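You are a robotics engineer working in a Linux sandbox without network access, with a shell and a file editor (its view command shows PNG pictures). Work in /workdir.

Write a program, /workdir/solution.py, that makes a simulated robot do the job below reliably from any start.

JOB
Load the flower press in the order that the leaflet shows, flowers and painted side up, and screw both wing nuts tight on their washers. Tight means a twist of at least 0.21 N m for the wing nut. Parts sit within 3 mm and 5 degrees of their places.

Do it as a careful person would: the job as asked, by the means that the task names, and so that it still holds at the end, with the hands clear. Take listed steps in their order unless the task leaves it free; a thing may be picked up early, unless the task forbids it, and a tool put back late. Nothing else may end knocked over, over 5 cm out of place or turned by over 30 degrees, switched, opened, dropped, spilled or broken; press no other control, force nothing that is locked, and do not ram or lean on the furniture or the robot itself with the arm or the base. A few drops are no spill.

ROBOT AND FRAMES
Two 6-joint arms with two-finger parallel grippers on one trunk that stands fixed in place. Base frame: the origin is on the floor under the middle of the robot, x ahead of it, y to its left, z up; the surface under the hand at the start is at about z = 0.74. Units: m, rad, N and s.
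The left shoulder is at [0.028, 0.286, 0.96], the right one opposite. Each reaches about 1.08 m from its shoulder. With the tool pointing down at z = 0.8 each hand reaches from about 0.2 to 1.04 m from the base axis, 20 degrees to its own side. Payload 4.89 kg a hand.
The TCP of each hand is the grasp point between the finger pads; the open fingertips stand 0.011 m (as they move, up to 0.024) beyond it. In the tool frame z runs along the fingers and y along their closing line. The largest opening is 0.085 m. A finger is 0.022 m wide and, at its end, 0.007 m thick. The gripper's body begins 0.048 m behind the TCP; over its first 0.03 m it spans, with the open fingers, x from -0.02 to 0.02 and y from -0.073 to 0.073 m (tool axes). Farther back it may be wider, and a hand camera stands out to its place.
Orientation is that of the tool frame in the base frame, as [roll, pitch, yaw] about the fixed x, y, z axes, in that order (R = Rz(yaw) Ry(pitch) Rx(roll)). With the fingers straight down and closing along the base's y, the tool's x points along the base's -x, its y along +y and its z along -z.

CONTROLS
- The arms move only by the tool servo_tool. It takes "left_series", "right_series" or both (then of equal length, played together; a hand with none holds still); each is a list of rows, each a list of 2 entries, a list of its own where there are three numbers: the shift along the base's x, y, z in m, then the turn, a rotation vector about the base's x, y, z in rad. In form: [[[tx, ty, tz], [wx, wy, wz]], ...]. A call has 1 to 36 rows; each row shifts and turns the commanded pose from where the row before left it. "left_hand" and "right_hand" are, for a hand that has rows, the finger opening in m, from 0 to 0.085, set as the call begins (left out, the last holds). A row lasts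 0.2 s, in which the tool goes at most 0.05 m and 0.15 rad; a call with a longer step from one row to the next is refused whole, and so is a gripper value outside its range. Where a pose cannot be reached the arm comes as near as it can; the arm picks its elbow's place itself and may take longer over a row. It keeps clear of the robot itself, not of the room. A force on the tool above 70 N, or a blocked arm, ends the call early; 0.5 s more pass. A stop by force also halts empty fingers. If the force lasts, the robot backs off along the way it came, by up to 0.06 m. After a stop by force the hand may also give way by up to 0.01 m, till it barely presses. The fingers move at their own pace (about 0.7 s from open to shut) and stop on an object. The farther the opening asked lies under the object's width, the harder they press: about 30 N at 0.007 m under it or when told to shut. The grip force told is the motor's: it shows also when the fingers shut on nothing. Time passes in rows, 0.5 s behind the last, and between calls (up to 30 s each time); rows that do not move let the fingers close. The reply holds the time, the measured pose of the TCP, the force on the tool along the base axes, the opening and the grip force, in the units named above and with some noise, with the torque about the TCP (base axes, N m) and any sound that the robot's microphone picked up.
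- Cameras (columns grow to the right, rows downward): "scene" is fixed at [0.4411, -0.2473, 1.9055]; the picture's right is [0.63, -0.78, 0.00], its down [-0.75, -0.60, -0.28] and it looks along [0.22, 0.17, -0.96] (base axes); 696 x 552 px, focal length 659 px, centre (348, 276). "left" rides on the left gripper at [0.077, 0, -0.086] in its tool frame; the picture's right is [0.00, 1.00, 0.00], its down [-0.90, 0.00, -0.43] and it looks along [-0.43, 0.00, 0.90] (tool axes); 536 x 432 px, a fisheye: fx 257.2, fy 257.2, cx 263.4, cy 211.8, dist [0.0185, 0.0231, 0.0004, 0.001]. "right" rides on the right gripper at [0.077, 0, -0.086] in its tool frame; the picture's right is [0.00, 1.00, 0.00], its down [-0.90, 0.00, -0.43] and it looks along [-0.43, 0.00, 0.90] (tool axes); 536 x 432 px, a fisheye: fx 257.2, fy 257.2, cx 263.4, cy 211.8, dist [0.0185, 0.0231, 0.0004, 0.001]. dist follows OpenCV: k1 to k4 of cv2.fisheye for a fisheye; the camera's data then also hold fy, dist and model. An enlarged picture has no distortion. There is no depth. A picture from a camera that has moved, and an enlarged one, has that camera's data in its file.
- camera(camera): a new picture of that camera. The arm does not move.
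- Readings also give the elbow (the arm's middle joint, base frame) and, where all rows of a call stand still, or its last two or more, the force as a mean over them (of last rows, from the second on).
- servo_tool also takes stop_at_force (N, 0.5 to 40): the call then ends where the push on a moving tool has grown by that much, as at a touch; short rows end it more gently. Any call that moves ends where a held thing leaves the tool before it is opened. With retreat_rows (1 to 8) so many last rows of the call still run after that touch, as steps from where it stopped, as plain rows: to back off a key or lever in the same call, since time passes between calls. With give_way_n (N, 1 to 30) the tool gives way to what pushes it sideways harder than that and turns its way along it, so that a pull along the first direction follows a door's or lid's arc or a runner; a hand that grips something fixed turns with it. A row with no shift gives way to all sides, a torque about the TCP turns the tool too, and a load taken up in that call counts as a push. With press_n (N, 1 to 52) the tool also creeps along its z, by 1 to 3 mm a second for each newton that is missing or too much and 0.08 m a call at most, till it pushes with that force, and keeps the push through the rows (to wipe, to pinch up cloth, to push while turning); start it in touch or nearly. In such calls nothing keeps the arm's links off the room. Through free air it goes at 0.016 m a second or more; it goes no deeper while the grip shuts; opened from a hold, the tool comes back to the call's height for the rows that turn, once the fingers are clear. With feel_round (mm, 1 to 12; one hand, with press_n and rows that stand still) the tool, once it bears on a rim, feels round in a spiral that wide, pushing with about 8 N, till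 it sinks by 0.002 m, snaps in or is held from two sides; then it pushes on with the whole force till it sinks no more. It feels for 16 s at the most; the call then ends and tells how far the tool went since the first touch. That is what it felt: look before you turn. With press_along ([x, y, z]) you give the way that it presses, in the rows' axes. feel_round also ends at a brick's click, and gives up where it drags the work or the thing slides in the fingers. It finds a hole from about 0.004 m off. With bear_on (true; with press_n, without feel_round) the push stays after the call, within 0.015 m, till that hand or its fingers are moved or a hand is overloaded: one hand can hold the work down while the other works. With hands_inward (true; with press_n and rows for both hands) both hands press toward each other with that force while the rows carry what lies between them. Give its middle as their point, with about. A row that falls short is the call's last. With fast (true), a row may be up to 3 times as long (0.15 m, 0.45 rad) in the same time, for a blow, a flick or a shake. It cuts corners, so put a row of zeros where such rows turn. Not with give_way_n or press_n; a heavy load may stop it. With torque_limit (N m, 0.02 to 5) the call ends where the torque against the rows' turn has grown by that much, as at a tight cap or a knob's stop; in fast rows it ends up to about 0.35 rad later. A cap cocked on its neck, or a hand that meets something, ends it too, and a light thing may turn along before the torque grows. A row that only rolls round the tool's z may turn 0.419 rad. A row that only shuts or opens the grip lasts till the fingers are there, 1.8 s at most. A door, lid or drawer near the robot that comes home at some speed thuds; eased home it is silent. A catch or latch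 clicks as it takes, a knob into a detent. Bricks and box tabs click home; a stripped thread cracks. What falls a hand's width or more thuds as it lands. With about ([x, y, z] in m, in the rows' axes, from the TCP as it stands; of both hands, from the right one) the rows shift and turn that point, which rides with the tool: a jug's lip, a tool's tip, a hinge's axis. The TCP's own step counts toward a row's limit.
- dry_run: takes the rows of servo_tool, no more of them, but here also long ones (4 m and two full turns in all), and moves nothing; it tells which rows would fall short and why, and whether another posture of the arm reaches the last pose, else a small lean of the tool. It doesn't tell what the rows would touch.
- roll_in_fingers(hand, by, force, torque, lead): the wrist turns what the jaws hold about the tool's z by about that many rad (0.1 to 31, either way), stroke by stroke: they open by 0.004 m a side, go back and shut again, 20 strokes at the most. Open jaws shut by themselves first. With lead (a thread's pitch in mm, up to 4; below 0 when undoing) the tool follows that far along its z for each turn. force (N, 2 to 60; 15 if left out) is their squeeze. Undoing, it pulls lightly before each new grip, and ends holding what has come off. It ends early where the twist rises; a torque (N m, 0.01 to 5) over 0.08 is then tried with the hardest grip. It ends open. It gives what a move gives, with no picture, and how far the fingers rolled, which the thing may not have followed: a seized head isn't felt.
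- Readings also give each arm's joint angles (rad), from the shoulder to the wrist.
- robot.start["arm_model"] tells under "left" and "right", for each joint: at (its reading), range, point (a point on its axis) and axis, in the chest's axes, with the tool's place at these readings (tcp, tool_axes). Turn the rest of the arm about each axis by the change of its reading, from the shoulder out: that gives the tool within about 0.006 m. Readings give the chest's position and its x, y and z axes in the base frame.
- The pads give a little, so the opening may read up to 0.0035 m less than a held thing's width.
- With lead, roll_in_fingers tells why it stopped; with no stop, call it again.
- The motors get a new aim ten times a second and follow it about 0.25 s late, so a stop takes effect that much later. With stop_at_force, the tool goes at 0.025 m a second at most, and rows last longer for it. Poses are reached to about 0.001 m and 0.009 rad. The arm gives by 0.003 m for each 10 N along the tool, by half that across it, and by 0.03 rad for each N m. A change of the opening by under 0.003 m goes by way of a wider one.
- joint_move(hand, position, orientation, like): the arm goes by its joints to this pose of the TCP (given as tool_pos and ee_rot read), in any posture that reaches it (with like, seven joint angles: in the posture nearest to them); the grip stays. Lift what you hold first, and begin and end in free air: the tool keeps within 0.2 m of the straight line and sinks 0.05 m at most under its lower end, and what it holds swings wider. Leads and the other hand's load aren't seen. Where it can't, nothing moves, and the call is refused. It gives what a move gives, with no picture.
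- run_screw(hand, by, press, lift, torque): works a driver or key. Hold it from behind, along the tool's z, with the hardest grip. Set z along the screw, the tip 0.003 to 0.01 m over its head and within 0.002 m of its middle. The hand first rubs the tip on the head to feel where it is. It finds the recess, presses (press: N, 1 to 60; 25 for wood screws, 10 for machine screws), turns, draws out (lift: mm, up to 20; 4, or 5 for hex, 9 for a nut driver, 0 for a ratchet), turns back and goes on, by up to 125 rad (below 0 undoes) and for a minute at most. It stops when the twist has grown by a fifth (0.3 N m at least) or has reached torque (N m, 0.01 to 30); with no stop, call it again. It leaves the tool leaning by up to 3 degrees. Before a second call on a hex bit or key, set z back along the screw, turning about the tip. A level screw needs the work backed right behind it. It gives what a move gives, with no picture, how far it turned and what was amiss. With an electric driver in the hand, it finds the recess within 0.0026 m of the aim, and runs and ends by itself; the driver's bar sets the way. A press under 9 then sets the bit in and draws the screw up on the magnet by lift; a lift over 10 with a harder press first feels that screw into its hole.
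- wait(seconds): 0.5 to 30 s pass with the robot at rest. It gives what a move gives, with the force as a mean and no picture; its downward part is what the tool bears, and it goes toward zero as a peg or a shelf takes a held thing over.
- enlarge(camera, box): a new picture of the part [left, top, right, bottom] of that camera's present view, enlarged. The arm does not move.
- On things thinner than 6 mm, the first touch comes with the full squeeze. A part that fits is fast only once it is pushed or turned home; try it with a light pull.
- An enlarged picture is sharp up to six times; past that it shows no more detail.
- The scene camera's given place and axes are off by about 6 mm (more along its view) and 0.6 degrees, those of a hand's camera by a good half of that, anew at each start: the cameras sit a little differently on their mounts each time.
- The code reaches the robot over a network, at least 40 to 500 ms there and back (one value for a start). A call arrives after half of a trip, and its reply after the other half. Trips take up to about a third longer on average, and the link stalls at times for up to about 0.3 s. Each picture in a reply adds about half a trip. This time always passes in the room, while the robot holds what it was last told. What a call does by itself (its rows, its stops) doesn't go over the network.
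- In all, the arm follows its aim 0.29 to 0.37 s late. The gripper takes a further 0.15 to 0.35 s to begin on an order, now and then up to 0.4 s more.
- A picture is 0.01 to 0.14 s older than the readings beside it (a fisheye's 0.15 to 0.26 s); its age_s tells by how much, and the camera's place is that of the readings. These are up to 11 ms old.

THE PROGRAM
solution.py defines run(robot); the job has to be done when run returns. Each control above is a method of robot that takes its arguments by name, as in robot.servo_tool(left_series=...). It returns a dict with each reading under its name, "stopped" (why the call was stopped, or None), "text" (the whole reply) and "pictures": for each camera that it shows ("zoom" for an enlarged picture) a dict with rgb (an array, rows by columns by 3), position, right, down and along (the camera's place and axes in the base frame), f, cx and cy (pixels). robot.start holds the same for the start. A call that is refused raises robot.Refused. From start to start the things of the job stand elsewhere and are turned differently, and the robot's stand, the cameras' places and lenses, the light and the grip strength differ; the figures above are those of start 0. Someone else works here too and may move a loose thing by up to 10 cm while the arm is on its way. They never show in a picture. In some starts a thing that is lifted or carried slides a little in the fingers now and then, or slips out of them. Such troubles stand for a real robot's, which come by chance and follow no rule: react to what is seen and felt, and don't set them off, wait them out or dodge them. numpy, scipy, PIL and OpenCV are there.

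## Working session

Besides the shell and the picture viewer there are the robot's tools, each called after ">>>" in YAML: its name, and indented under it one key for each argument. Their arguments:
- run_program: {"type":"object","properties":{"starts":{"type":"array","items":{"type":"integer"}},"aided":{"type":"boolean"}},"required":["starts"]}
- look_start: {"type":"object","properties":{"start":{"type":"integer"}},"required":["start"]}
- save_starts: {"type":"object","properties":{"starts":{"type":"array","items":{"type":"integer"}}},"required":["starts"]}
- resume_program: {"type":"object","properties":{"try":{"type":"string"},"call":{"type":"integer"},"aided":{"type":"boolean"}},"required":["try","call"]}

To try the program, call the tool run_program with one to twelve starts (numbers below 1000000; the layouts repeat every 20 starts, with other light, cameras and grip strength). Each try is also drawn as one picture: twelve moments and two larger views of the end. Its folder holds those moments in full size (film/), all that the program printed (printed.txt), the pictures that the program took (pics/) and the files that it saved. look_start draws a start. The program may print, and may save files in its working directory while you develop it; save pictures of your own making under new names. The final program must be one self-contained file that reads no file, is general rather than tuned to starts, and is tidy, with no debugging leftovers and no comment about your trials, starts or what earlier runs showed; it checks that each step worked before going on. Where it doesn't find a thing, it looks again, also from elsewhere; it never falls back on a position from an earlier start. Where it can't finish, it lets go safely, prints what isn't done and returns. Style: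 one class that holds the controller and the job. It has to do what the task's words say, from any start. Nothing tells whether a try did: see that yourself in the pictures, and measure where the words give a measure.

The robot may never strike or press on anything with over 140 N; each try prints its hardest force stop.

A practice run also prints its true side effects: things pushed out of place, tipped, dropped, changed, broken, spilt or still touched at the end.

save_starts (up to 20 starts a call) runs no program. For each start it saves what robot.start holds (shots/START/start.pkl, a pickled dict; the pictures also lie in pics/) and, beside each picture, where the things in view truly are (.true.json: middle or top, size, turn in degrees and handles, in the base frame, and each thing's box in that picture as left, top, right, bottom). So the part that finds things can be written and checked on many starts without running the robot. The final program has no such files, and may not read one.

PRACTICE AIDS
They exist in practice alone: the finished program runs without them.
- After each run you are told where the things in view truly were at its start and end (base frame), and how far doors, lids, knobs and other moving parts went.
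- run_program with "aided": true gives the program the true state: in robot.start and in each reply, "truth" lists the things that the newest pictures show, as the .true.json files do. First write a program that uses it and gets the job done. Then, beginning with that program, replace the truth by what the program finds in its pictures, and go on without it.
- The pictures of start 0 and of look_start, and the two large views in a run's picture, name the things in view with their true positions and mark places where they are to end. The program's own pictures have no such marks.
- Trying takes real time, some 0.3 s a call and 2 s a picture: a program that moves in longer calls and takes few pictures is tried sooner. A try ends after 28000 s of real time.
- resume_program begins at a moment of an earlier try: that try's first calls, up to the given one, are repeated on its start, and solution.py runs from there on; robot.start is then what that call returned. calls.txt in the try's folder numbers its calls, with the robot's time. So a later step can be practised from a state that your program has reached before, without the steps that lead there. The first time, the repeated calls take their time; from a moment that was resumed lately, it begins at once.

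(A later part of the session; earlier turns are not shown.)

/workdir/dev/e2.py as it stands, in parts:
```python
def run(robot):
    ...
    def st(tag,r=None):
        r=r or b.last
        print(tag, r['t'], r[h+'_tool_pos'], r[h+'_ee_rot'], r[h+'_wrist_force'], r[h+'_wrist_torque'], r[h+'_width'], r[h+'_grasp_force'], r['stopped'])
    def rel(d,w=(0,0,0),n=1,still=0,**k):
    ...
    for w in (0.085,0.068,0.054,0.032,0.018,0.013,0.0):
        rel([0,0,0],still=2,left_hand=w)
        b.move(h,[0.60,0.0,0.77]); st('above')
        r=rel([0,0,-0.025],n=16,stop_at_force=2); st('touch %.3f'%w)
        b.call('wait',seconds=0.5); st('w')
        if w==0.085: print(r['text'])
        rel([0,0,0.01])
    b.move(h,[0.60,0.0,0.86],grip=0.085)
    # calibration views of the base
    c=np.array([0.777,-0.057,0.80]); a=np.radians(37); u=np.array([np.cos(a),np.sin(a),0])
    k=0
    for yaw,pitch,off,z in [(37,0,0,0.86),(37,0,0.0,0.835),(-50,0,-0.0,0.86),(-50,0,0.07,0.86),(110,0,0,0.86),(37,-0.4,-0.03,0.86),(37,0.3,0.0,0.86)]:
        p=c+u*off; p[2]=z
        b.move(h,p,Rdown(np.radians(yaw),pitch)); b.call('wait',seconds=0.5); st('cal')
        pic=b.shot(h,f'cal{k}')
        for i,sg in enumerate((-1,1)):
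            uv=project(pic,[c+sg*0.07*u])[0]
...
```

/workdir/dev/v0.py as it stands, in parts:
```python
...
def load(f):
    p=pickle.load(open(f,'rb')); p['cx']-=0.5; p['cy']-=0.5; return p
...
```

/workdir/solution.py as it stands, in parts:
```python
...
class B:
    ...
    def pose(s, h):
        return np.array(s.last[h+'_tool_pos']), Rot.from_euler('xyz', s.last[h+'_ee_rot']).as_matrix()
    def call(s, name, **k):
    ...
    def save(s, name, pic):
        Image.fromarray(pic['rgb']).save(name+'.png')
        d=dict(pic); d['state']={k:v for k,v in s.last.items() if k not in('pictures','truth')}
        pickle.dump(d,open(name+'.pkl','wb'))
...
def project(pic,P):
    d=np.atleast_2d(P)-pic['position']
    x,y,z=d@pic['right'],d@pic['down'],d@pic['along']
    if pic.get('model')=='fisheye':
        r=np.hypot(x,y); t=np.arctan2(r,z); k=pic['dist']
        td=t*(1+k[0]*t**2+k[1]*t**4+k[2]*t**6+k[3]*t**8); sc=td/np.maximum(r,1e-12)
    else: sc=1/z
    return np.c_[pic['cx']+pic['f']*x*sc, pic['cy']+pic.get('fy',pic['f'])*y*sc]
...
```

```bash
cd /workdir; df -h . | tail -1
cat > dev/main.py <<'EOF'
"""Load the flower press in the leaflet's order and screw both wing nuts tight."""
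import time

import cv2
import numpy as np
from scipy.optimize import least_squares
from scipy.spatial.transform import Rotation

# The kit's measures (m).
TABLE_Z = 0.74
BASE_SIZE = (0.190, 0.090)
BASE_THICKNESS = 0.016
BASE_BEVEL = 0.0006
BOLT_X = 0.070
BOLT_LENGTH = 0.0445
SHEET_SIZE = (0.168, 0.054)
HOLE_RADIUS = 0.004
THICKNESS = {"spacer": 0.004, "flower blotter": 0.002, "pink blotter": 0.002, "top board": 0.009}
SHEET_REST = 0.022
TRAY_FLOOR = 0.008

# Steps 2 to 9 of the leaflet, from the bottom up.
LAYERS = ("spacer", "flower blotter", "pink blotter", "spacer",
          "flower blotter", "pink blotter", "spacer", "top board")

# Hues as (log red/green, log green/blue), the grey table being (0, 0).
HUE = {"base": (0.32, 0.35), "spacer": (0.31, 0.36), "pink blotter": (0.39, -0.14),
       "top board": (-0.27, 0.23)}

SIDE = {"left": 1, "right": -1}
TRAVEL_Z = 0.845
STILL = [[0.0, 0.0, 0.0], [0.0, 0.0, 0.0]]


# ---------------------------------------------------------------- geometry

def frame(position=(0, 0, 0), yaw=0.0, pitch=0.0):
    pose = np.eye(4)
    pose[:3, :3] = Rotation.from_euler("ZY", [yaw, pitch]).as_matrix()
    pose[:3, 3] = position
    return pose


def tool_frame(position, yaw=0.0, pitch=0.0):
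    """Fingers down, closing across the direction yaw, the camera on its near side."""
    return frame(position, yaw, pitch) @ np.diag([-1.0, 1, -1, 1])


def nudge(step):
    """The pose given by a shift and a rotation vector."""
    pose = np.eye(4)
    pose[:3, :3] = Rotation.from_rotvec(step[3:6]).as_matrix()
    pose[:3, 3] = step[:3]
    return pose


def step_between(start, end):
    """Shift and rotation vector, in base axes, that lead from one pose to another."""
    turn = Rotation.from_matrix(end[:3, :3] @ start[:3, :3].T).as_rotvec()
    return np.r_[end[:3, 3] - start[:3, 3], turn]


def shifted(pose, shift):
    moved = pose.copy()
    moved[:3, 3] += shift
    return moved


def at_height(pose, z):
    return shifted(pose, (0, 0, z - pose[2, 3]))


def apply(pose, points):
    return np.asarray(points) @ pose[:3, :3].T + pose[:3, 3]


def inverse(pose):
    return np.linalg.inv(pose)


def yaw_of(pose):
    return np.arctan2(pose[1, 0], pose[0, 0])


def tilt_of(pose):
    return np.arccos(min(1.0, abs(pose[2, 2])))


def half_turn_near(yaw, near=0.0):
    """The direction yaw or its opposite, whichever lies nearer."""
    return near + (yaw - near + np.pi / 2) % np.pi - np.pi / 2


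def fingertip(opening):
    """How far the fingertips stand beyond the TCP."""
    return np.interp(opening, [0.018, 0.032, 0.054, 0.068, 0.085], [0.0243, 0.0232, 0.0201, 0.0166, 0.011])


# ---------------------------------------------------------------- pictures

def project(view, points, camera=None):
    """Pixels at which a view shows points of the base frame."""
    camera = view["camera"] if camera is None else camera
    x, y, z = np.moveaxis((np.asarray(points) - camera[:3, 3]) @ camera[:3, :3], -1, 0)
    if view["dist"] is None:
        scale = 1 / np.maximum(z, 1e-6)
    else:
        radius = np.hypot(x, y)
        angle = np.arctan2(radius, z)
        scale = angle * np.polyval(np.r_[view["dist"][::-1], 1], angle ** 2) / np.maximum(radius, 1e-12)
    return np.stack([x * scale, y * scale], -1) * view["focal"] + view["centre"]


def sample(image, pixels):
    pixels = np.asarray(pixels, np.float32)
    return cv2.remap(image, pixels[..., 0], pixels[..., 1], cv2.INTER_LINEAR)


def in_sight(view, points, margin=3):
    """Which points lie in the picture, behind neither the gripper nor a held sheet."""
    points = np.asarray(points)
    pixels = project(view, points)
    height, width = view["image"].shape[:2]
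    clear = np.all((pixels > margin) & (pixels < np.array([width, height]) - 1 - margin), -1)
    if view["dist"] is not None:
        clear &= np.linalg.norm(pixels - view["centre"], axis=-1) < 0.535 * width
    to_tool = inverse(view["tool"])
    eye = apply(to_tool, view["camera"][:3, 3])
    ray = apply(to_tool, points) - eye
    for x in (0.013, 0.0, -0.013):
        share = (x - eye[0]) / np.minimum(ray[..., 0], -1e-9)
        y, z = np.abs(eye[1] + share * ray[..., 1]), eye[2] + share * ray[..., 2]
        finger = (z < fingertip(view["opening"]) + 0.003) & (y > view["opening"] / 2 - 0.002) & (y < 0.08)
        clear &= ~((share < 1) & (finger | (z < -0.052)))
    if view["cover"] is not None:
        to_sheet = inverse(view["tool"] @ view["cover"])
        eye = apply(to_sheet, view["camera"][:3, 3])
        ray = apply(to_sheet, points) - eye
        hit = eye[:2] - ray[..., :2] * (eye[2] / np.minimum(ray[..., 2:], -1e-9))
        clear &= np.any(np.abs(hit) > np.array(SHEET_SIZE) / 2 + 0.0008, -1)
    return clear


def tones(rgb):
    """Lightness and the two hue numbers of each pixel."""
    logs = np.log(rgb + 6)
    return logs.mean(-1), logs[..., 0] - logs[..., 1], logs[..., 1] - logs[..., 2]


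def likeness(rgb, kind):
    """How much each pixel looks like the top of that kind of thing, from 0 to 1."""
    light, red, yellow = tones(rgb)
    if kind == "flower blotter":
        paper = np.exp(-(red ** 2 + yellow ** 2) / (2 * 0.09 ** 2)) * np.clip((light - 4.9) / 0.35, 0, 1)
        petal = (yellow < -0.25) | (yellow > 0.8) | (red < -0.15)
        return np.maximum(paper, petal * (light > 4) * 0.8).astype(np.float32)
    hue = HUE[kind]
    if kind == "top board":
        return np.clip(red / hue[0] * 2 - 0.4, 0, 1).astype(np.float32) * (yellow > 0.05)
    return np.exp(-(red - hue[0]) ** 2 / (2 * 0.07 ** 2) - (yellow - hue[1]) ** 2 / (2 * 0.13 ** 2))


def plan_view(view, middle, radius, pixel):
    """The level plane through middle as seen from above: colours, what is in sight, places."""
    steps = np.arange(-round(radius / pixel), round(radius / pixel) + 1) * pixel
    places = np.stack(np.broadcast_arrays(steps[None, :], steps[:, None], 0.0), -1) + middle
    rgb = sample(view["image"], project(view, places))
    return rgb, in_sight(view, places) & (rgb.max(-1) > 30), places


def find_rectangle(view, kind, size, middle, radius, yaws, pixel, shun=()):
    """The level rectangle near middle that stands out most in its kind's colour: pose, contrast."""
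    rgb, seen, _ = plan_view(view, middle, radius + 0.6 * size[0], pixel)
    layers = np.dstack([likeness(rgb, kind) * seen, seen]).astype(np.float32)
    half = len(layers) // 2
    inner_box = tuple(2 * round(side / pixel / 2 - 0.5) + 1 for side in size)
    outer_box = tuple(side + 2 * round(0.008 / pixel) for side in inner_box)
    inner_area, ring_area = np.prod(inner_box), np.prod(outer_box) - np.prod(inner_box)
    offsets = (np.stack(np.meshgrid(*[np.arange(len(layers))] * 2), -1) - half) * pixel
    too_far = np.linalg.norm(offsets, axis=-1) > radius
    best = (None, -1.0)
    for yaw in yaws:
        turn = cv2.getRotationMatrix2D((half, half), np.degrees(yaw), 1)
        turned = cv2.warpAffine(layers, turn, layers.shape[:2])
        inner = cv2.boxFilter(turned, -1, inner_box, normalize=False)
        ring = cv2.boxFilter(turned, -1, outer_box, normalize=False) - inner
        contrast = (inner[..., 0] / np.maximum(inner[..., 1], 0.8 * inner_area)
                    - ring[..., 0] / np.maximum(ring[..., 1], 1))
        contrast[too_far | (ring[..., 1] < 0.5 * ring_area)] = -1
        grid = frame(middle, yaw)
        for place, distance in shun:
            centre = apply(inverse(grid), place)[:2] / pixel + half
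            cv2.circle(contrast, (int(centre[0]), int(centre[1])), int(distance / pixel), -1, -1)
        _, peak, _, (column, row) = cv2.minMaxLoc(contrast)
        if peak > best[1]:
            best = (grid @ frame((*offsets[row, column], 0)), peak)
    return best


# ---------------------------------------------------------------- edge fitting

def rectangle_edge(size, z=0.0):
    """Points on a rectangle's straight sides, with their outward and lengthwise directions."""
    rows = []
    for sign in (-1, 1):
        rows += [(x, sign * size[1] / 2, z, 0, sign, 0, 1, 0, 0)
                 for x in np.linspace(-1, 1, 41) * (size[0] / 2 - 0.006)]
        rows += [(sign * size[0] / 2, y, z, sign, 0, 0, 0, 1, 0)
                 for y in np.linspace(-1, 1, 21) * (size[1] / 2 - 0.006)]
    return np.array(rows, float).reshape(-1, 3, 3)


def circle_edge(centre, radius, count=32):
    angle = np.linspace(0, 2 * np.pi, count, endpoint=False)
    out = np.c_[np.cos(angle), np.sin(angle), 0 * angle]
    return np.stack([centre + radius * out, out, np.cross([0, 0, 1], out)], 1)


def faces_eye(edge, eye):
    return np.sum((eye - edge[:, 0]) * edge[:, 1], -1) > 0


def base_outline(eye):
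    """The base's top edges that show against the table; its pose is that of its top face."""
    edge = rectangle_edge(np.array(BASE_SIZE) - BASE_BEVEL, -BASE_BEVEL)
    return edge[~faces_eye(edge, eye)]


def sheet_outline(eye):
    """A sheet's top edges that show against the background, and its holes."""
    edge = rectangle_edge(SHEET_SIZE)
    holes = [circle_edge((x, 0, 0), HOLE_RADIUS, 16) for x in (-BOLT_X, BOLT_X)]
    return np.concatenate([edge[~faces_eye(edge, eye)], *holes])


def find_edges(view, outline, pose, reach, falling=None):
    """Look across an outline for the picture's edges, reach pixels to either side.

    With falling, only edges count where that mix of colours drops outward. Returns the
    outline's points in sight, the pixels found, the directions searched and which were found.
    """
    edge = outline(apply(inverse(pose), view["camera"][:3, 3]))
    edge = edge[in_sight(view, apply(pose, edge[:, 0]), reach + 3)]
    if not len(edge):
        return np.zeros((0, 3)), np.zeros((0, 2)), np.zeros((0, 2)), np.zeros(0, bool)
    pixels = project(view, apply(pose, edge[:, 0]))
    outward, along = (project(view, apply(pose, edge[:, 0] + 1e-4 * edge[:, k])) - pixels for k in (1, 2))
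    along /= np.linalg.norm(along, axis=1, keepdims=True)
    across = along[:, ::-1] * [1, -1]
    across *= np.sign(np.sum(across * outward, 1, keepdims=True))
    steps = np.arange(-reach - 1.5, reach + 1.6, 0.5)
    lines = pixels[:, None] + across[:, None] * steps[:, None]
    profile = sum(sample(view["smooth"], lines + k * along[:, None]) for k in (-1.2, 0, 1.2)) / 3
    slope, steps = profile[:, 4:] - profile[:, :-4], steps[2:-2]
    strength = np.linalg.norm(slope, axis=2) if falling is None else np.maximum(-slope @ falling, 0)
    before, here, after = strength[:, :-2], strength[:, 1:-1], strength[:, 2:]
    merit = np.sqrt(here) * (here >= before) * (here > after) * np.exp(-0.5 * (steps[1:-1] / reach) ** 2)
    pick = np.arange(len(edge)), np.argmax(merit, 1)
    bend = np.minimum(before[pick] - 2 * here[pick] + after[pick], -1e-6)
    offset = steps[1:-1][pick[1]] + 0.25 * (before[pick] - after[pick]) / bend
    return edge[:, 0], pixels + across * offset[:, None], across, (merit[pick] > 0) & (here[pick] > 6)


def edge_misses(view, edges, pose, camera=None):
    points, pixels, across, found = edges
    return np.sum((project(view, apply(pose, points), camera) - pixels) * across, 1)[found]


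def robust_solve(misses, spread, scale):
    """The step that makes misses small, outliers aside, each part kept to about its spread."""
    spread = np.asarray(spread, float)
    step = np.zeros(len(spread))
    for _ in range(6):
        miss = misses(step * spread)
        slopes = np.stack([(misses((step + 1e-3 * unit) * spread) - miss) / 1e-3
                           for unit in np.eye(len(step))], 1)
        weighted = slopes.T / (scale ** 2 + miss ** 2)
        step -= np.linalg.solve(weighted @ slopes + np.eye(len(step)), weighted @ miss + step)
    return step * spread


def fit_outline(view, outline, pose, spread, reaches, falling=None):
    """Move a pose till its outline lies on the picture's edges: pose, share of it that does."""
    start = pose
    for reach in reaches:
        edges = find_edges(view, outline, pose, reach, falling)
        if edges[3].sum() < 12:
            return start, 0.0
        offset = inverse(start) @ pose
        step = robust_solve(lambda step: edge_misses(view, edges, pose @ nudge(step)), spread, reach / 5)
        pose = start @ offset @ nudge(step)
    tolerance = 0.8 if view["dist"] is not None else 1.6
    return pose, np.sum(np.abs(edge_misses(view, edges, pose)) < tolerance) / len(edges[0])


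WOOD_EDGE = np.array([1.0, 0.0, -1.0])


class FlowerPress:
    """The controller and the job."""

    def __init__(self, robot):
        self.robot = robot
        self.state = robot.start
        self.aim = {hand: self.tool(hand) for hand in SIDE}
        self.mount = {hand: np.eye(4) for hand in SIDE}
        self.balance = {hand: np.ones(3) for hand in SIDE}
        self.table = TABLE_Z
        self.base = None
        self.stack = 0.0

    def note(self, *words):
        pass

    # ------------------------------------------------------------ moving

    def tool(self, hand):
        pose = frame(self.state[hand + "_tool_pos"])
        pose[:3, :3] = Rotation.from_euler("xyz", self.state[hand + "_ee_rot"]).as_matrix()
        return pose

    def opening(self, hand):
        return self.state[hand + "_width"]

    def servo(self, hand, rows, grip=None, **options):
        """Play rows on one hand; returns why they were stopped, or None."""
        if grip is not None:
            options[hand + "_hand"] = float(grip)
        for first in range(0, len(rows), 36):
            part = rows[first:first + 36]
            self.state = self.robot.servo_tool(**{hand + "_series": part}, **options)
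            if self.state["stopped"]:
                self.note("stopped:", self.state["stopped"])
                self.aim[hand] = self.tool(hand)
                return self.state["stopped"]
            for shift, turn in part:
                self.aim[hand][:3, :3] = Rotation.from_rotvec(turn).as_matrix() @ self.aim[hand][:3, :3]
                self.aim[hand][:3, 3] += shift
        return None

    def move(self, hand, *poses, pace=0.04, grip=None, **options):
        """Go through the poses in straight lines, by at most pace (m) a row."""
        rows, start = [], self.aim[hand]
        for pose in poses:
            step = step_between(start, pose)
            swing = half_turn_near(yaw_of(-pose), 0)
            count = int(max(1, np.ceil(np.linalg.norm(step[:3]) / pace), np.ceil(np.linalg.norm(step[3:]) / 0.14)))
            rows += [(step / count).reshape(2, 3).tolist()] * count
            start = pose
        return self.servo(hand, rows, grip, **options)

    def travel(self, hand, pose, grip=None, height=TRAVEL_Z):
        """Go to a pose by way of a height at which nothing stands in the way."""
        here = self.aim[hand]
        route = [at_height(here, height)] if here[2, 3] < height - 0.002 else []
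        if abs(yaw_of(-here) - yaw_of(-pose)) > 2.5:
            route.append(tool_frame(np.r_[(here[:2, 3] + pose[:2, 3]) / 2, max(height, pose[2, 3])]))
        route += [at_height(pose, height), pose] if pose[2, 3] < height - 0.002 else [pose]
        return self.move(hand, *route, grip=grip)

    def grip(self, hand, opening):
        return self.servo(hand, [STILL], opening)

    def settle(self, hand, pose, within=0.0005, lever=0.0, tries=8):
        """Correct the aim till the measured tool stands at the pose; lever is the held thing's half length."""
        for attempt in range(tries):
            miss = step_between(self.tool(hand), pose)
            off = np.linalg.norm(miss[:2]) + lever * abs(miss[5])
            self.note("settle", np.round(miss * 1000, 1))
            if off < within * (1 + attempt / tries) and abs(miss[2]) < 0.001:
                break
            if self.servo(hand, [(0.7 * miss).reshape(2, 3).tolist()]):
                break

    def park(self, hand):
        self.travel(hand, tool_frame((0.56, SIDE[hand] * 0.45, 0.98)), grip=0.085)

    # ------------------------------------------------------------ looking

    def as_view(self, hand, picture, cover=None):
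        given = np.eye(4)
        given[:3] = np.c_[picture["right"], picture["down"], picture["along"], picture["position"]]
        image = picture["rgb"].astype(np.float32) * self.balance[hand].astype(np.float32)
        return {"image": image, "smooth": cv2.GaussianBlur(image, (0, 0), 0.7),
                "given": given, "camera": given @ self.mount[hand],
                "focal": np.array([picture["f"], picture.get("fy", picture["f"])]),
                "centre": np.array([picture["cx"], picture["cy"]]) - 0.5,
                "dist": np.array(picture["dist"]) if picture.get("model") == "fisheye" else None,
                "tool": self.tool(hand), "opening": self.opening(hand), "cover": cover}

    def look(self, hand, cover=None):
        time.sleep(0.25)
        return self.as_view(hand, self.robot.camera(camera=hand)["pictures"][hand], cover)

    def look_closely(self, hand, view, point, half=45):
        """An enlarged picture of a point that the view shows."""
        height, width = view["image"].shape[:2]
        x, y = np.clip(project(view, point), half, [width - half, height - half]).astype(int).tolist()
        reply = self.robot.enlarge(camera=hand, box=[x - half, y - half, x + half, y + half])
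        return self.as_view(hand, reply["pictures"]["zoom"])

    def balance_colours(self, hand):
        """Take the table as a mid grey."""
        rgb = self.robot.start["pictures"][hand]["rgb"].astype(np.float32)
        light, red, yellow = tones(rgb)
        grey = (np.abs(red) < 0.15) & (np.abs(yellow) < 0.15) & (light > 4.3)
        height, width = grey.shape
        part = np.s_[:height * 3 // 5, width // 5:-width // 5]
        self.balance[hand] = 145 / np.median(rgb[part][grey[part]], axis=0)

    def eye_over(self, point, height, yaw=0.0, pitch=0.0):
        """The tool pose that puts the camera so high over a point."""
        pose = tool_frame((0, 0, 0), yaw, pitch)
        return shifted(pose, np.asarray(point) + (0, 0, height) - apply(pose, (0.077, 0, -0.086)))

    # ------------------------------------------------------------ the base

    def spot_base(self, view, near, radius, yaws=None):
        """The base's pose in a view, or None."""
        middle = np.r_[near[:2], self.table + BASE_THICKNESS]
        yaws = np.radians(np.arange(-90, 90, 3)) if yaws is None else yaws
        pose, contrast = find_rectangle(view, "base", BASE_SIZE, middle, radius, yaws, 0.002)
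        if contrast < 0.3:
            self.note("base contrast", contrast)
            return None
        pose, share = fit_outline(view, base_outline, pose, [0.005, 0.005, 0.005, 0.002, 0.002, 0.05],
                                  (10, 6, 3, 2), WOOD_EDGE)
        self.note("base", np.round(pose[:3, 3], 4), round(yaw_of(pose), 4), "contrast", round(contrast, 2), "share", round(share, 2))
        return pose if share > 0.5 else None

    def search_base(self, hand):
        for x, y in ((0.62, 0.0), (0.72, 0.0), (0.48, 0.0), (0.62, 0.15), (0.62, -0.15)):
            self.travel(hand, self.eye_over((x, y, self.table), 0.33), grip=0.085)
            pose = self.spot_base(self.look(hand), (x, y), 0.26)
            if pose is not None:
                self.base = frame(np.r_[pose[:2, 3], self.table + BASE_THICKNESS], half_turn_near(yaw_of(pose)))
                return
        raise RuntimeError("the press base is not in sight")

    def calibrate(self, hand):
        """Find how the camera sits on its mount, from views of the base from several sides."""
        sightings = []
        for yaw, pitch, height in ((1.5, 0.0, 0.18), (0.7, 0.35, 0.22), (0.0, -0.25, 0.26),
                                   (-0.7, 0.35, 0.18), (-1.5, 0.0, 0.18)):
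            self.travel(hand, self.eye_over(self.base[:3, 3], height, SIDE[hand] * yaw, pitch), grip=0.085)
            view = self.look(hand)
            pose = self.spot_base(view, self.base[:3, 3], 0.025, yaw_of(self.base) + np.radians([-4, -2, 0, 2, 4]))
            if pose is None:
                return False
            sightings.append((view, find_edges(view, base_outline, pose, 2, WOOD_EDGE)))

        def misses(step):
            base = self.base @ frame(step[6:9], step[9])
            return np.concatenate([edge_misses(view, (edges[0] * (1 + np.r_[step[10] / np.array(BASE_SIZE), 0]), *edges[1:]), base, view["given"] @ nudge(step))
                                   for view, edges in sightings])

        spread = [0.005] * 3 + [0.007] * 3 + [0.01, 0.01, 0.002, 0.05, 0.001]
        step = np.zeros(len(spread))
        for scale in (10, 2, 0.3):
            step = step + robust_solve(lambda more: misses(step + more), spread, scale)
        self.note("calibration", hand, np.round(step * 1000, 2), "median miss", np.median(np.abs(misses(step))))
        if np.mean(np.abs(misses(step)) < 0.6) < 0.8:
            return False
        self.mount[hand] = nudge(step)
        self.base = self.base @ frame((step[6], step[7], 0), step[9])
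        return True

    def measure_base(self, hand):
        """Look at the base from straight above; returns the view."""
        yaw = yaw_of(self.base)
        self.travel(hand, self.eye_over(apply(self.base, (-0.03, 0, 0)), 0.19, yaw), grip=0.085)
        view = self.look(hand)
        pose, share = fit_outline(view, base_outline, self.base, [0.003, 0.003, 0.001, 1e-6, 1e-6, 0.03],
                                  (8, 4, 2), WOOD_EDGE)
        self.note("measure base", np.round(pose[:3, 3], 4), round(yaw_of(pose), 4), "share", round(share, 2))
        if share > 0.7:
            self.base = at_height(pose, self.base[2, 3])
        return view

    # ------------------------------------------------------------ sheets

    def spot_sheet(self, view, kind, near, radius, yaws=None, pixel=0.002):
        middle = np.r_[near[:2], self.table + SHEET_REST + THICKNESS[kind]]
        yaws = np.radians(np.arange(-90, 90, 3)) if yaws is None else yaws
        pose, contrast = find_rectangle(view, kind, SHEET_SIZE, middle, radius, yaws, pixel,
                                        [(self.base[:3, 3], 0.04)])
        if contrast < 0.3:
            self.note(kind, "contrast", contrast)
            return None
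        pose, share = fit_outline(view, sheet_outline, pose, [0.003, 0.003, 0.002, 0.005, 0.005, 0.03], (5, 3, 2))
        self.note(kind, np.round(pose[:3, 3], 4), round(yaw_of(pose), 4), "contrast", round(contrast, 2), "share", round(share, 2))
        return pose if share > 0.4 else None

    def pick_sheet(self, hand, kind):
        place = (0.64, SIDE[hand] * 0.30, self.table)
        self.travel(hand, self.eye_over(place, 0.33), grip=0.085)
        sheet = self.spot_sheet(self.look(hand), kind, place, 0.28)
        yaw = half_turn_near(yaw_of(sheet))
        self.travel(hand, tool_frame(sheet[:3, 3] + (0, 0, 0.05), yaw), grip=0.066)
        sheet = self.spot_sheet(self.look(hand), kind, sheet[:3, 3], 0.012, yaw + np.radians([-3, -1.5, 0, 1.5, 3]), 0.001)
        foot = self.table + SHEET_REST
        grasp = tool_frame(np.r_[sheet[:2, 3], foot - 0.006 + fingertip(SHEET_SIZE[1])], yaw_of(sheet))
        self.move(hand, grasp, pace=0.015)
        self.settle(hand, grasp, 0.0007, 0.04)
        held = inverse(self.tool(hand)) @ at_height(sheet, foot + THICKNESS[kind])
        self.grip(hand, SHEET_SIZE[1] - 0.008)
        self.note("grip", self.opening(hand), self.state[hand + "_grasp_force"], self.state[hand + "_wrist_force"])
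        self.move(hand, shifted(self.aim[hand], (0, 0, 0.01)), pace=0.005)
        self.move(hand, at_height(self.aim[hand], 0.83), pace=0.02)
        return self.held_sheet(self.look(hand), held)

    def held_sheet(self, view, held):
        pose, share = fit_outline(view, sheet_outline, view["tool"] @ held, [0.003, 0.001, 0.003, 0.01, 0.05, 0.01], (8, 5, 3, 2))
        now = inverse(view["tool"]) @ pose
        self.note("held", np.round(now[:3, 3] * 1000, 2), np.round(step_between(tool_frame((0, 0, 0)), now)[3:] * 1000), "share", round(share, 2))
        return now

    def place_sheet(self, hand, kind, held):
        def tool_for(height):
            return self.base @ frame((0, 0, height + THICKNESS[kind])) @ inverse(held)
        self.travel(hand, tool_for(BOLT_LENGTH + 0.004), height=0.83)
        view = self.look(hand)
        held = self.held_sheet(view, held)
        view["cover"] = held
        pose, share = fit_outline(view, base_outline, self.base, [0.003, 0.003, 1e-6, 1e-6, 1e-6, 0.03], (5, 3, 2), WOOD_EDGE)
        self.note("hover base", np.round(pose[:3, 3], 4), round(yaw_of(pose), 4), "share", round(share, 2), len(find_edges(view, base_outline, pose, 2)[0]))
        self.move(hand, tool_for(BOLT_LENGTH + 0.002))
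        self.settle(hand, tool_for(BOLT_LENGTH + 0.002), 0.0007, BOLT_X)
        stop = self.move(hand, shifted(self.aim[hand], (0, 0, -0.008)), pace=0.002, stop_at_force=2.5)
        self.note("in", stop, self.state[hand + "_tool_pos"], self.state[hand + "_wrist_force"])
        low = self.base[2, 3] + self.stack + fingertip(SHEET_SIZE[1]) + 0.001
        stop = self.move(hand, at_height(self.aim[hand], low), pace=0.005, stop_at_force=6)
        self.note("down", stop, self.state[hand + "_tool_pos"], self.state[hand + "_wrist_force"])
        self.grip(hand, 0.066)
        self.stack += THICKNESS[kind]
        view = self.measure_base(hand)
        pose, share = fit_outline(view, sheet_outline, self.base @ frame((0, 0, self.stack)), [0.002, 0.002, 0.003, 0.02, 0.02, 0.02], (5, 3, 2))
        self.note("placed", np.round(step_between(np.eye(4), inverse(self.base) @ pose) * 1000, 1), "share", round(share, 2), "stack", self.stack)

    def do_job(self):
        for hand in SIDE:
            self.balance_colours(hand)
        self.park("right")
        self.search_base("left")
        for hand, layers in (("left", LAYERS[:4]), ("right", LAYERS[4:])):
            self.calibrate(hand)
            self.measure_base(hand)
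            for kind in layers:
                held = self.pick_sheet(hand, kind)
                self.place_sheet(hand, kind, held)
            self.park(hand)


def run(robot):
    FlowerPress(robot).do_job()
EOF
cat > dev/hooks.py <<'EOF'


# ======================= development hooks =======================
import pickle as _pk, traceback as _tb, sys as _sys
class _Count:
    def __init__(s, robot): s._r = robot; s.n = 0; s.start = robot.start; s.Refused = robot.Refused; s.truth = robot.start.get('truth'); s.t = robot.start['t']
    def __getattr__(s, name):
        f = getattr(s._r, name)
        def g(**k):
            r = f(**k); s.n += 1
            if r.get('truth'): s.truth = r['truth']
            s.t = r.get('t', s.t)
            return r
        return g
class Dev(FlowerPress):
    def __init__(s, robot):
        s.logf = open('log.txt', 'w'); s.nv = 0
        super().__init__(_Count(robot))
    def note(s, *w):
        print(f'[{s.robot.n} {s.robot.t:.0f}s v{s.nv}]', *w, file=s.logf, flush=True)
    def as_view(s, hand, picture, *a, **k):
        v = super().as_view(hand, picture, *a, **k); s.nv += 1
        d = {k: x for k, x in v.items() if k not in ('image', 'smooth')}
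        d.update(png=cv2.imencode('.png', picture['rgb'])[1], balance=s.balance[hand], hand=hand, truth=s.robot.truth, call=s.robot.n,
                 by=[f.name for f in _tb.extract_stack()[-6:-1]], base=s.base, stack=s.stack)
        _pk.dump(d, open(f'v{s.nv:03d}.pkl', 'wb'))
        return v
    def checkpoint(s, name):
        _pk.dump({k: v for k, v in s.__dict__.items() if k not in ('robot', 'logf', 'state', 'nv')}, open(f'ck_{name}.pkl', 'wb')); s.note('CHECKPOINT', name)
def run(robot):
    np.set_printoptions(suppress=True, linewidth=200)
    d = Dev(robot)
    try:
        d.do_job()
    except Exception:
        d.note(_tb.format_exc()); print('EXC', _tb.format_exc()[-300:])
    d.checkpoint('end')
EOF
cat > dev/build.sh <<'EOF'
#!/bin/bash
cd /workdir; cat dev/main.py dev/hooks.py "$@" > solution.py; python3 -m py_compile solution.py && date
EOF
chmod +x dev/build.sh; dev/build.sh
cat > dev/off.py <<'EOF'
import sys,pickle,json,glob; sys.path.insert(0,'/workdir/dev')
from main import *
from PIL import Image
np.set_printoptions(suppress=True,linewidth=200,precision=4)
class Fake:
    def __init__(s,st): s.start=st
def start_job(i):
    st=pickle.load(open(f'/workdir/shots/{i}/start.pkl','rb')); j=FlowerPress(Fake(st)); j.note=lambda *w:print('   ',*w)
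    for h in SIDE: j.balance_colours(h)
    return j,st
def lv(f):
    d=pickle.load(open(f,'rb')); d['rgb']=cv2.imdecode(d['png'],1); d['image']=(d['rgb']*d['balance']).astype(np.float32); d['smooth']=cv2.GaussianBlur(d['image'],(0,0),0.7); return d
def grid(ims,cols,out='/workdir/pics/m.png',w=None):
    ims=[np.clip(i,0,255).astype(np.uint8) for i in ims]; ims=[i if i.ndim==3 else np.dstack([i]*3) for i in ims]
    if w: ims=[cv2.resize(i,(w,i.shape[0]*w//i.shape[1]),interpolation=cv2.INTER_AREA if w<i.shape[1] else cv2.INTER_CUBIC) for i in ims]
    H=max(i.shape[0] for i in ims);W=max(i.shape[1] for i in ims); o=np.zeros((H*((len(ims)+cols-1)//cols),W*cols,3),np.uint8)
    for k,i in enumerate(ims): o[k//cols*H:k//cols*H+i.shape[0],k%cols*W:k%cols*W+i.shape[1]]=i
    Image.fromarray(o).save(out)
def dots(im,uv,c=(255,0,0),r=0.8):
    for p in np.atleast_2d(uv):
        if np.abs(p).max()<5000: cv2.circle(im,tuple((p*16).astype(int).tolist()),int(r*16),c,-1,cv2.LINE_AA,4)
def label(im,t): cv2.putText(im,str(t),(5,22),0,0.7,(255,255,0),2); return im
EOF
cat > dev/t3.py <<'EOF'
from off import *
import time
for i in range(0,20,3):
    j,st=start_job(i); T=json.load(open(f'/workdir/shots/{i}/pics/000_scene.true.json'))['things']
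    b=[t for t in T if 'base' in t['name']][0]; print(i,b['centre'],round(half_turn_near(np.radians(b['yaw'])),3)); j.base=frame(b['centre'])
    for h in SIDE:
        v=j.as_view(h,st['pictures'][h]); t0=time.time()
        j.spot_base(v,(0.62,0),0.26)
        if i<7:
          for k in THICKNESS: j.spot_sheet(v,k,(0.64,SIDE[h]*0.3),0.28)
print(time.time()-t0)
EOF
cd dev; python3 t3.py
```

```text
/dev/vda        252G  1.5G   80G   2% /
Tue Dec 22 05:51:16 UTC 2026
0 [0.777, -0.057, 0.77] 0.646
    base [0.7233 0.1087 0.7797] -0.0575 contrast 0.62 share 0.96
    spacer [0.727  0.1036 0.7745] -0.0567 contrast 0.58 share 0.99
    flower blotter [0.7325 0.1815 0.7705] -0.0619 contrast 0.66 share 0.99
    pink blotter [0.7327 0.3423 0.7651] -0.0586 contrast 0.73 share 0.73
    top board contrast 0.012188646528637844
    base [0.7272 0.1144 0.7655] -0.0529 contrast 0.45 share 0.96
    spacer [ 0.7173 -0.2914  0.7674] -0.0374 contrast 0.47 share 0.91
    flower blotter [ 0.7197 -0.3678  0.7666] -0.0486 contrast 0.7 share 0.7
    pink blotter [ 0.7201 -0.213   0.7657] -0.0378 contrast 0.84 share 1.0
    top board [ 0.7167 -0.3703  0.7707] -0.0358 contrast 0.84 share 0.76
3 [0.71, -0.023, 0.77] -0.419
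    base [0.6831 0.1535 0.7566] 0.1171 contrast 0.6 share 1.0
    spacer [0.6512 0.3074 0.7732] 0.1195 contrast 0.58 share 0.97
    flower blotter [0.6604 0.2301 0.7714] 0.1179 contrast 0.68 share 1.0
    pink blotter [0.6423 0.385  0.7713] 0.1185 contrast 0.8 share 1.0
    top board contrast 0.012306669646618413
    base [ 0.7058 -0.0255  0.7577] -0.4063 contrast 0.8 share 0.97
    spacer [ 0.6718 -0.0486  0.7667] -0.4589 contrast 0.39 share 0.5
    flower blotter [ 0.6616 -0.4087  0.7633] -0.3346 contrast 0.66 share 0.63
    pink blotter [ 0.7088 -0.2546  0.7641] -0.3263 contrast 0.84 share 0.93
    top board [ 0.6503 -0.3965  0.7702] -0.3404 contrast 0.76 share 0.58
6 [0.761, -0.079, 0.77] -0.262
    base [0.7469 0.1335 0.7548] 0.1524 contrast 0.63 share 1.0
    spacer [0.716  0.2813 0.7686] 0.1526 contrast 0.6 share 0.8
    flower blotter [0.7297 0.2069 0.7611] 0.1535 contrast 0.68 share 1.0
    pink blotter contrast 0.24765248578990362
    top board contrast 0.005235125841973063
    base [0.7557 0.1308 0.7557] 0.1652 contrast 0.62 share 0.96
    spacer [ 0.7455 -0.3381  0.7714] -0.1245 contrast 0.47 share 0.65
    flower blotter [ 0.6736 -0.4875  0.7643] -0.1236 contrast 0.38 share 0.76
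    pink blotter [ 0.7505 -0.2605  0.7677] -0.1004 contrast 0.86 share 1.0
    top board [ 0.6606 -0.4065  0.7699] -0.0913 contrast 0.41 share 0.31
9 [0.622, -0.058, 0.77] 0.157
    base [0.6208 0.0788 0.7573] -0.1211 contrast 0.64 share 1.0
    base [ 0.6195 -0.0623  0.7561] 0.1582 contrast 0.81 share 1.0
12 [0.749, 0.054, 0.77] 0.646
    base contrast 0.288056211513261
    base [0.7146 0.0202 0.7519] 0.6477 contrast 0.59 share 0.67
15 [0.755, -0.012, 0.77] 0.052
    base [ 0.7514 -0.0229  0.7576] 0.0493 contrast 0.65 share 1.0
    base [0.7402 0.1469 0.7589] 0.0488 contrast 0.55 share 0.95
18 [0.57, 0.017, 0.77] 1.501
    base [0.5701 0.0238 0.7572] 1.5036 contrast 0.86 share 1.0
    base [0.5677 0.0199 0.7602] 1.506 contrast 0.71 share 1.0
0.21248316764831543
```

```bash
cd /workdir; python3 - <<'EOF'
import re
s=open('dev/main.py').read()
s=s.replace('''        petal = (yellow < -0.25) | (yellow > 0.8) | (red < -0.15)
        return np.maximum(paper, petal * (light > 4) * 0.8).astype(np.float32)''','''        petal = (yellow < -0.25) | (yellow > 0.8)
        return np.maximum(paper, petal * (light > 4)).astype(np.float32)
    if kind == "table":
        return np.exp(-(red ** 2 + yellow ** 2) / (2 * 0.12 ** 2))''')
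s=s.replace('''def find_rectangle(view, kind, size, middle, radius, yaws, pixel, shun=()):
    """The level rectangle near middle that stands out most in its kind's colour: pose, contrast."""
    rgb, seen, _ = plan_view(view, middle, radius + 0.6 * size[0], pixel)
    layers = np.dstack([likeness(rgb, kind) * seen, seen]).astype(np.float32)
''','''def within(pose, size, points, margin=0.0):
    """Which points lie over a rectangle."""
    return np.all(np.abs(apply(inverse(pose), points)[..., :2]) < np.array(size) / 2 + margin, -1)


def find_rectangle(view, kind, size, middle, radius, yaws, pixel, base=None):
    """The level rectangle near middle that stands out most in its kind's colour: pose, contrast.

    What lies over the given base is left out.
    """
    rgb, seen, places = plan_view(view, middle, radius + 0.6 * size[0], pixel)
    inside = likeness(rgb, kind)
    if base is not None:
        inside = inside * ~within(base, BASE_SIZE, places, 0.005)
    around = 1 - likeness(rgb, "table") if kind == "base" else inside
    layers = np.dstack([inside * seen, seen, around * seen]).astype(np.float32)
''')
s=s.replace("- ring[..., 0] / np.maximum(ring[..., 1], 1))","- ring[..., 2] / np.maximum(ring[..., 1], 1))")
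s=s.replace('''        grid = frame(middle, yaw)
        for place, distance in shun:
            centre = apply(inverse(grid), place)[:2] / pixel + half
            cv2.circle(contrast, (int(centre[0]), int(centre[1])), int(distance / pixel), -1, -1)
''','')
s=s.replace("best = (grid @ frame","best = (frame(middle, yaw) @ frame")
s=s.replace(''', pixel,
                                        [(self.base[:3, 3], 0.04)])''',', pixel, self.base)')
s=s.replace('''def robust_solve(misses, spread, scale):''','''def robust_solve(misses, spread, scale, start=0.0):''')
s=s.replace("    step = np.zeros(len(spread))\n    for _ in range(6):","    step = start / spread\n    for _ in range(6):")
s=s.replace('''    start = pose
    for reach in reaches:''','''    start, step = pose, np.zeros(6)
    for reach in reaches:''')
s=s.replace('''        offset = inverse(start) @ pose
        step = robust_solve(lambda step: edge_misses(view, edges, pose @ nudge(step)), spread, reach / 5)
        pose = start @ offset @ nudge(step)''','''        step = robust_solve(lambda step: edge_misses(view, edges, start @ nudge(step)), spread, reach / 5, step)
        pose = start @ nudge(step)''')
s=s.replace("step = step + robust_solve(lambda more: misses(step + more), spread, scale)","step = robust_solve(misses, spread, scale, step)")
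s=s.replace("            swing = half_turn_near(yaw_of(-pose), 0)\n","")
open('dev/main.py','w').write(s)
EOF
cd dev; python3 t3.py | grep -v "top board contrast"; ./build.sh
```

```text
0 [0.777, -0.057, 0.77] 0.646
    base [ 0.7779 -0.0582  0.7633] 0.6374 contrast 0.42 share 1.0
    spacer [0.7274 0.1035 0.7737] -0.0569 contrast 0.58 share 0.99
    flower blotter [0.7331 0.1817 0.7698] -0.0609 contrast 0.69 share 0.97
    pink blotter [0.7329 0.3426 0.7646] -0.0588 contrast 0.73 share 0.76
    base contrast 0.11458009119357979
    spacer [ 0.7174 -0.2914  0.7673] -0.0374 contrast 0.47 share 0.91
    flower blotter [ 0.7116 -0.4481  0.7662] -0.0376 contrast 0.67 share 0.87
    pink blotter [ 0.7203 -0.2129  0.7656] -0.0371 contrast 0.84 share 1.0
    top board [ 0.7166 -0.3702  0.771 ] -0.0365 contrast 0.84 share 0.77
3 [0.71, -0.023, 0.77] -0.419
    base [ 0.6833 -0.0123  0.7561] -0.4121 contrast 0.47 share 0.88
    spacer [0.6515 0.3076 0.7726] 0.1194 contrast 0.58 share 0.96
    flower blotter [0.661  0.2302 0.7706] 0.1179 contrast 0.71 share 0.99
    pink blotter [0.643  0.3857 0.77  ] 0.1204 contrast 0.8 share 1.0
    base [ 0.7058 -0.0255  0.7577] -0.4065 contrast 0.57 share 0.98
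    spacer [ 0.6354 -0.3125  0.7653] -0.3291 contrast 0.33 share 0.53
    flower blotter [ 0.6333 -0.4759  0.7652] -0.3294 contrast 0.68 share 1.0
    pink blotter [ 0.7086 -0.2545  0.7642] -0.3265 contrast 0.84 share 0.93
    top board [ 0.6504 -0.3966  0.7702] -0.3358 contrast 0.76 share 0.58
6 [0.761, -0.079, 0.77] -0.262
    base [0.7491 0.133  0.753 ] 0.1524 contrast 0.38 share 1.0
    spacer [0.7165 0.2815 0.7684] 0.1533 contrast 0.6 share 0.81
    flower blotter [0.7291 0.2068 0.7615] 0.1536 contrast 0.71 share 1.0
    pink blotter contrast 0.24765248578990362
    base [ 0.7614 -0.08    0.7603] -0.2806 contrast 0.36 share 1.0
    spacer [ 0.7524 -0.3405  0.766 ] -0.1297 contrast 0.47 share 0.7
    flower blotter [ 0.6737 -0.4877  0.764 ] -0.1242 contrast 0.39 share 0.76
    pink blotter [ 0.7509 -0.2606  0.767 ] -0.1004 contrast 0.86 share 1.0
    top board [ 0.6606 -0.4066  0.77  ] -0.0878 contrast 0.41 share 0.31
9 [0.622, -0.058, 0.77] 0.157
    base [ 0.6286 -0.0677  0.7561] 0.1412 contrast 0.35 share 0.98
    base [ 0.6195 -0.0623  0.7561] 0.1579 contrast 0.69 share 1.0
12 [0.749, 0.054, 0.77] 0.646
    base contrast 0.25892509324203805
    base [0.7239 0.0272 0.7522] 0.6474 contrast 0.54 share 0.75
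15 [0.755, -0.012, 0.77] 0.052
    base [ 0.7495 -0.0257  0.7546] 0.0489 contrast 0.44 share 1.0
    base [ 0.7056 -0.0168  0.7576] 0.0478 contrast 0.35 share 0.77
18 [0.57, 0.017, 0.77] 1.501
    base [0.5703 0.0233 0.7568] 1.5037 contrast 0.69 share 1.0
    base [0.5677 0.0199 0.7602] 1.5061 contrast 0.55 share 1.0
0.23096275329589844
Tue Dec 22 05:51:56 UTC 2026
```

>>> run_program:
  starts: [0,1,11,18]
  aided: true

```text
start 0: the program ran to its end; ended at 29 s after 21 calls; force stops 0; side effects: none; picture: runs/005_start0/film.png
truly, at the start (base frame, m): flower press base middle [0.777, -0.057, 0.77], turned 37.0 degrees; corrugated spacer middle [0.726, 0.104, 0.764], turned -3.0 degrees; flower blotter middle [0.73, 0.182, 0.763], turned -3.0 degrees; pink blotter middle [0.719, -0.217, 0.763], turned -2.0 degrees; corrugated spacer middle [0.716, -0.295, 0.764], turned -2.0 degrees; flower blotter middle [0.709, -0.451, 0.763], turned -2.0 degrees; pink blotter middle [0.739, 0.338, 0.763], turned -3.0 degrees; corrugated spacer middle [0.735, 0.26, 0.764], turned -3.0 degrees; press top board middle [0.713, -0.373, 0.767], turned -2.0 degrees; washer middle [0.609, 0.128, 0.762], turned -93.0 degrees; washer middle [0.6, -0.229, 0.762], turned -92.0 degrees; wing nut middle [0.741, 0.455, 0.749], turned -106.0 degrees; wing nut middle [0.768, -0.568, 0.749], turned -155.0 degrees; blotter tray middle [0.711, 0.222, 0.753], turned -93.0 degrees; spacer tray middle [0.692, -0.333, 0.753], turned -92.0 degrees; flower press leaflet middle [1.0, -0.016, 0.873], turned -88.0 degrees
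truly, at the end (base frame, m): flower press base middle [0.777, -0.057, 0.77], turned 37.0 degrees; corrugated spacer middle [0.726, 0.104, 0.764], turned -3.0 degrees; flower blotter middle [0.73, 0.182, 0.763], turned -3.0 degrees; pink blotter middle [0.719, -0.217, 0.763], turned -2.0 degrees; corrugated spacer middle [0.716, -0.295, 0.764], turned -2.0 degrees; flower blotter middle [0.709, -0.451, 0.763], turned -2.0 degrees; pink blotter middle [0.739, 0.338, 0.763], turned -3.0 degrees; corrugated spacer middle [0.735, 0.26, 0.764], turned -3.0 degrees; press top board middle [0.713, -0.373, 0.767], turned -2.0 degrees; washer middle [0.609, 0.128, 0.762], turned -93.0 degrees; washer middle [0.6, -0.229, 0.762], turned -92.0 degrees; wing nut middle [0.741, 0.455, 0.749], turned -106.0 degrees; wing nut middle [0.768, -0.568, 0.749], turned -155.0 degrees; blotter tray middle [0.711, 0.222, 0.753], turned -93.0 degrees; spacer tray middle [0.692, -0.333, 0.753], turned -92.0 degrees; flower press leaflet middle [1.0, -0.016, 0.873], turned -88.0 degrees
EXC on.py", line 572, in g
    r = f(**k); s.n += 1
           ~~~~~~~~~~~~^^
Refused: row 1 steps farther than a row can; nothing moved

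start 1: the program ran to its end; ended at 357 s after 198 calls; force stops 0; side effects: none; picture: runs/005_start1/film.png
truly, at the start (base frame, m): flower press base middle [0.622, -0.094, 0.77], turned 161.0 degrees; corrugated spacer middle [0.655, 0.136, 0.764], turned 20.0 degrees; flower blotter middle [0.628, 0.209, 0.763], turned 20.0 degrees; pink blotter middle [0.661, -0.268, 0.763], turned -15.0 degrees; corrugated spacer middle [0.641, -0.344, 0.764], turned -15.0 degrees; flower blotter middle [0.601, -0.494, 0.763], turned -15.0 degrees; pink blotter middle [0.575, 0.356, 0.763], turned 20.0 degrees; corrugated spacer middle [0.602, 0.283, 0.764], turned 20.0 degrees; press top board middle [0.621, -0.419, 0.766], turned -15.0 degrees; washer middle [0.539, 0.112, 0.762], turned -70.0 degrees; washer middle [0.543, -0.254, 0.762], turned -105.0 degrees; wing nut middle [0.484, 0.238, 0.757], turned 89.0 degrees; wing nut middle [0.481, -0.444, 0.757], turned 147.0 degrees; blotter tray middle [0.594, 0.239, 0.753], turned -70.0 degrees; spacer tray middle [0.61, -0.376, 0.753], turned -105.0 degrees; flower press leaflet middle [0.909, -0.164, 0.873], turned -84.0 degrees
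truly, at the end (base frame, m): flower press base middle [0.62, -0.091, 0.77], turned 161.0 degrees; corrugated spacer middle [0.619, -0.091, 0.767], turned -19.0 degrees; flower blotter middle [0.62, -0.091, 0.762], turned -19.0 degrees; pink blotter middle [0.62, -0.091, 0.771], turned -19.0 degrees; corrugated spacer middle [0.619, -0.092, 0.774], turned -19.0 degrees; flower blotter middle [0.62, -0.091, 0.77], turned -19.0 degrees; pink blotter middle [0.62, -0.091, 0.764], turned -19.0 degrees; corrugated spacer middle [0.62, -0.091, 0.759], turned -19.0 degrees; press top board middle [0.62, -0.091, 0.781], turned -19.0 degrees; washer middle [0.539, 0.112, 0.762], turned -70.0 degrees; washer middle [0.543, -0.254, 0.762], turned -105.0 degrees; wing nut middle [0.484, 0.238, 0.757], turned 89.0 degrees; wing nut middle [0.481, -0.444, 0.757], turned 147.0 degrees; spacer tray middle [0.61, -0.376, 0.753], turned -105.0 degrees; blotter tray middle [0.594, 0.239, 0.753], turned -70.0 degrees

start 11: the program ran to its end; ended at 259 s after 197 calls; force stops 0; side effects: press cover a on the floor; press card b on the floor; picture: runs/005_start11/film.png
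truly, at the start (base frame, m): flower press base middle [0.43, -0.117, 0.77], turned -79.0 degrees; corrugated spacer middle [0.61, 0.07, 0.764], turned 10.0 degrees; flower blotter middle [0.597, 0.147, 0.763], turned 10.0 degrees; pink blotter middle [0.549, -0.345, 0.763], turned 13.0 degrees; corrugated spacer middle [0.566, -0.421, 0.764], turned 13.0 degrees; flower blotter middle [0.601, -0.573, 0.763], turned 13.0 degrees; pink blotter middle [0.571, 0.301, 0.763], turned 10.0 degrees; corrugated spacer middle [0.584, 0.224, 0.764], turned 10.0 degrees; press top board middle [0.584, -0.497, 0.767], turned 13.0 degrees; washer middle [0.491, 0.067, 0.762], turned -80.0 degrees; washer middle [0.438, -0.388, 0.762], turned -77.0 degrees; wing nut middle [0.658, -0.163, 0.749], turned 38.0 degrees; wing nut middle [0.632, -0.227, 0.749], turned -63.0 degrees; blotter tray middle [0.569, 0.182, 0.753], turned -80.0 degrees; spacer tray middle [0.554, -0.464, 0.753], turned -77.0 degrees; flower press leaflet middle [0.847, -0.191, 0.873], turned -90.0 degrees
truly, at the end (base frame, m): flower press base middle [0.429, -0.117, 0.77], turned -79.0 degrees; corrugated spacer middle [0.43, -0.116, 0.767], turned -78.0 degrees; flower blotter middle [0.43, -0.117, 0.762], turned -78.0 degrees; pink blotter middle [0.279, 0.118, 0.001], turned 91.0 degrees; corrugated spacer middle [0.227, -0.096, 0.045], turned 138.0 degrees; flower blotter middle [0.43, -0.116, 0.77], turned -78.0 degrees; pink blotter middle [0.43, -0.117, 0.764], turned -78.0 degrees; corrugated spacer middle [0.429, -0.116, 0.759], turned -79.0 degrees; press top board middle [0.429, -0.116, 0.775], turned -78.0 degrees; washer middle [0.491, 0.067, 0.762], turned -80.0 degrees; washer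 middle [0.438, -0.388, 0.762], turned -77.0 degrees; wing nut middle [0.658, -0.163, 0.749], turned 38.0 degrees; wing nut middle [0.632, -0.227, 0.749], turned -63.0 degrees; spacer tray middle [0.554, -0.464, 0.753], turned -77.0 degrees; blotter tray middle [0.569, 0.182, 0.753], turned -80.0 degrees; flower press leaflet middle [0.847, -0.191, 0.873], turned -90.0 degrees

start 18: the program ran to its end; ended at 298 s after 196 calls; force stops 0; side effects: none; picture: runs/005_start18/film.png
truly, at the start (base frame, m): flower press base middle [0.57, 0.017, 0.77], turned -94.0 degrees; corrugated spacer middle [0.57, 0.203, 0.764], turned 4.0 degrees; flower blotter middle [0.565, 0.281, 0.763], turned 4.0 degrees; pink blotter middle [0.566, -0.164, 0.763], turned 1.0 degrees; corrugated spacer middle [0.567, -0.242, 0.764], turned 1.0 degrees; flower blotter middle [0.569, -0.398, 0.763], turned 1.0 degrees; pink blotter middle [0.554, 0.436, 0.763], turned 4.0 degrees; corrugated spacer middle [0.56, 0.359, 0.764], turned 4.0 degrees; press top board middle [0.568, -0.32, 0.767], turned 1.0 degrees; washer middle [0.451, 0.212, 0.762], turned -86.0 degrees; washer middle [0.448, -0.182, 0.762], turned -89.0 degrees; wing nut middle [0.386, -0.005, 0.749], turned -130.0 degrees; wing nut middle [0.46, -0.055, 0.749], turned -170.0 degrees; flower press leaflet middle [0.865, -0.081, 0.873], turned -87.0 degrees; blotter tray middle [0.54, 0.318, 0.753], turned -86.0 degrees; spacer tray middle [0.545, -0.281, 0.753], turned -89.0 degrees
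truly, at the end (base frame, m): flower press base middle [0.57, 0.017, 0.77], turned -94.0 degrees; corrugated spacer middle [0.57, 0.016, 0.765], turned 86.0 degrees; flower blotter middle [0.624, 0.015, 0.762], turned 85.0 degrees; pink blotter middle [0.475, 0.026, 0.743], turned 89.0 degrees; corrugated spacer middle [0.519, 0.023, 0.757], turned 86.0 degrees; flower blotter middle [0.481, 0.022, 0.741], turned 89.0 degrees; pink blotter middle [0.569, 0.016, 0.761], turned 86.0 degrees; corrugated spacer middle [0.6, 0.009, 0.759], turned 86.0 degrees; press top board middle [0.464, 0.029, 0.748], turned 86.0 degrees; washer middle [0.451, 0.212, 0.762], turned -86.0 degrees; washer middle [0.448, -0.182, 0.762], turned -89.0 degrees; wing nut middle [0.386, -0.005, 0.749], turned -130.0 degrees; wing nut middle [0.424, -0.052, 0.749], turned -94.0 degrees; blotter tray middle [0.54, 0.318, 0.753], turned -86.0 degrees; spacer tray middle [0.545, -0.281, 0.753], turned -89.0 degrees
```

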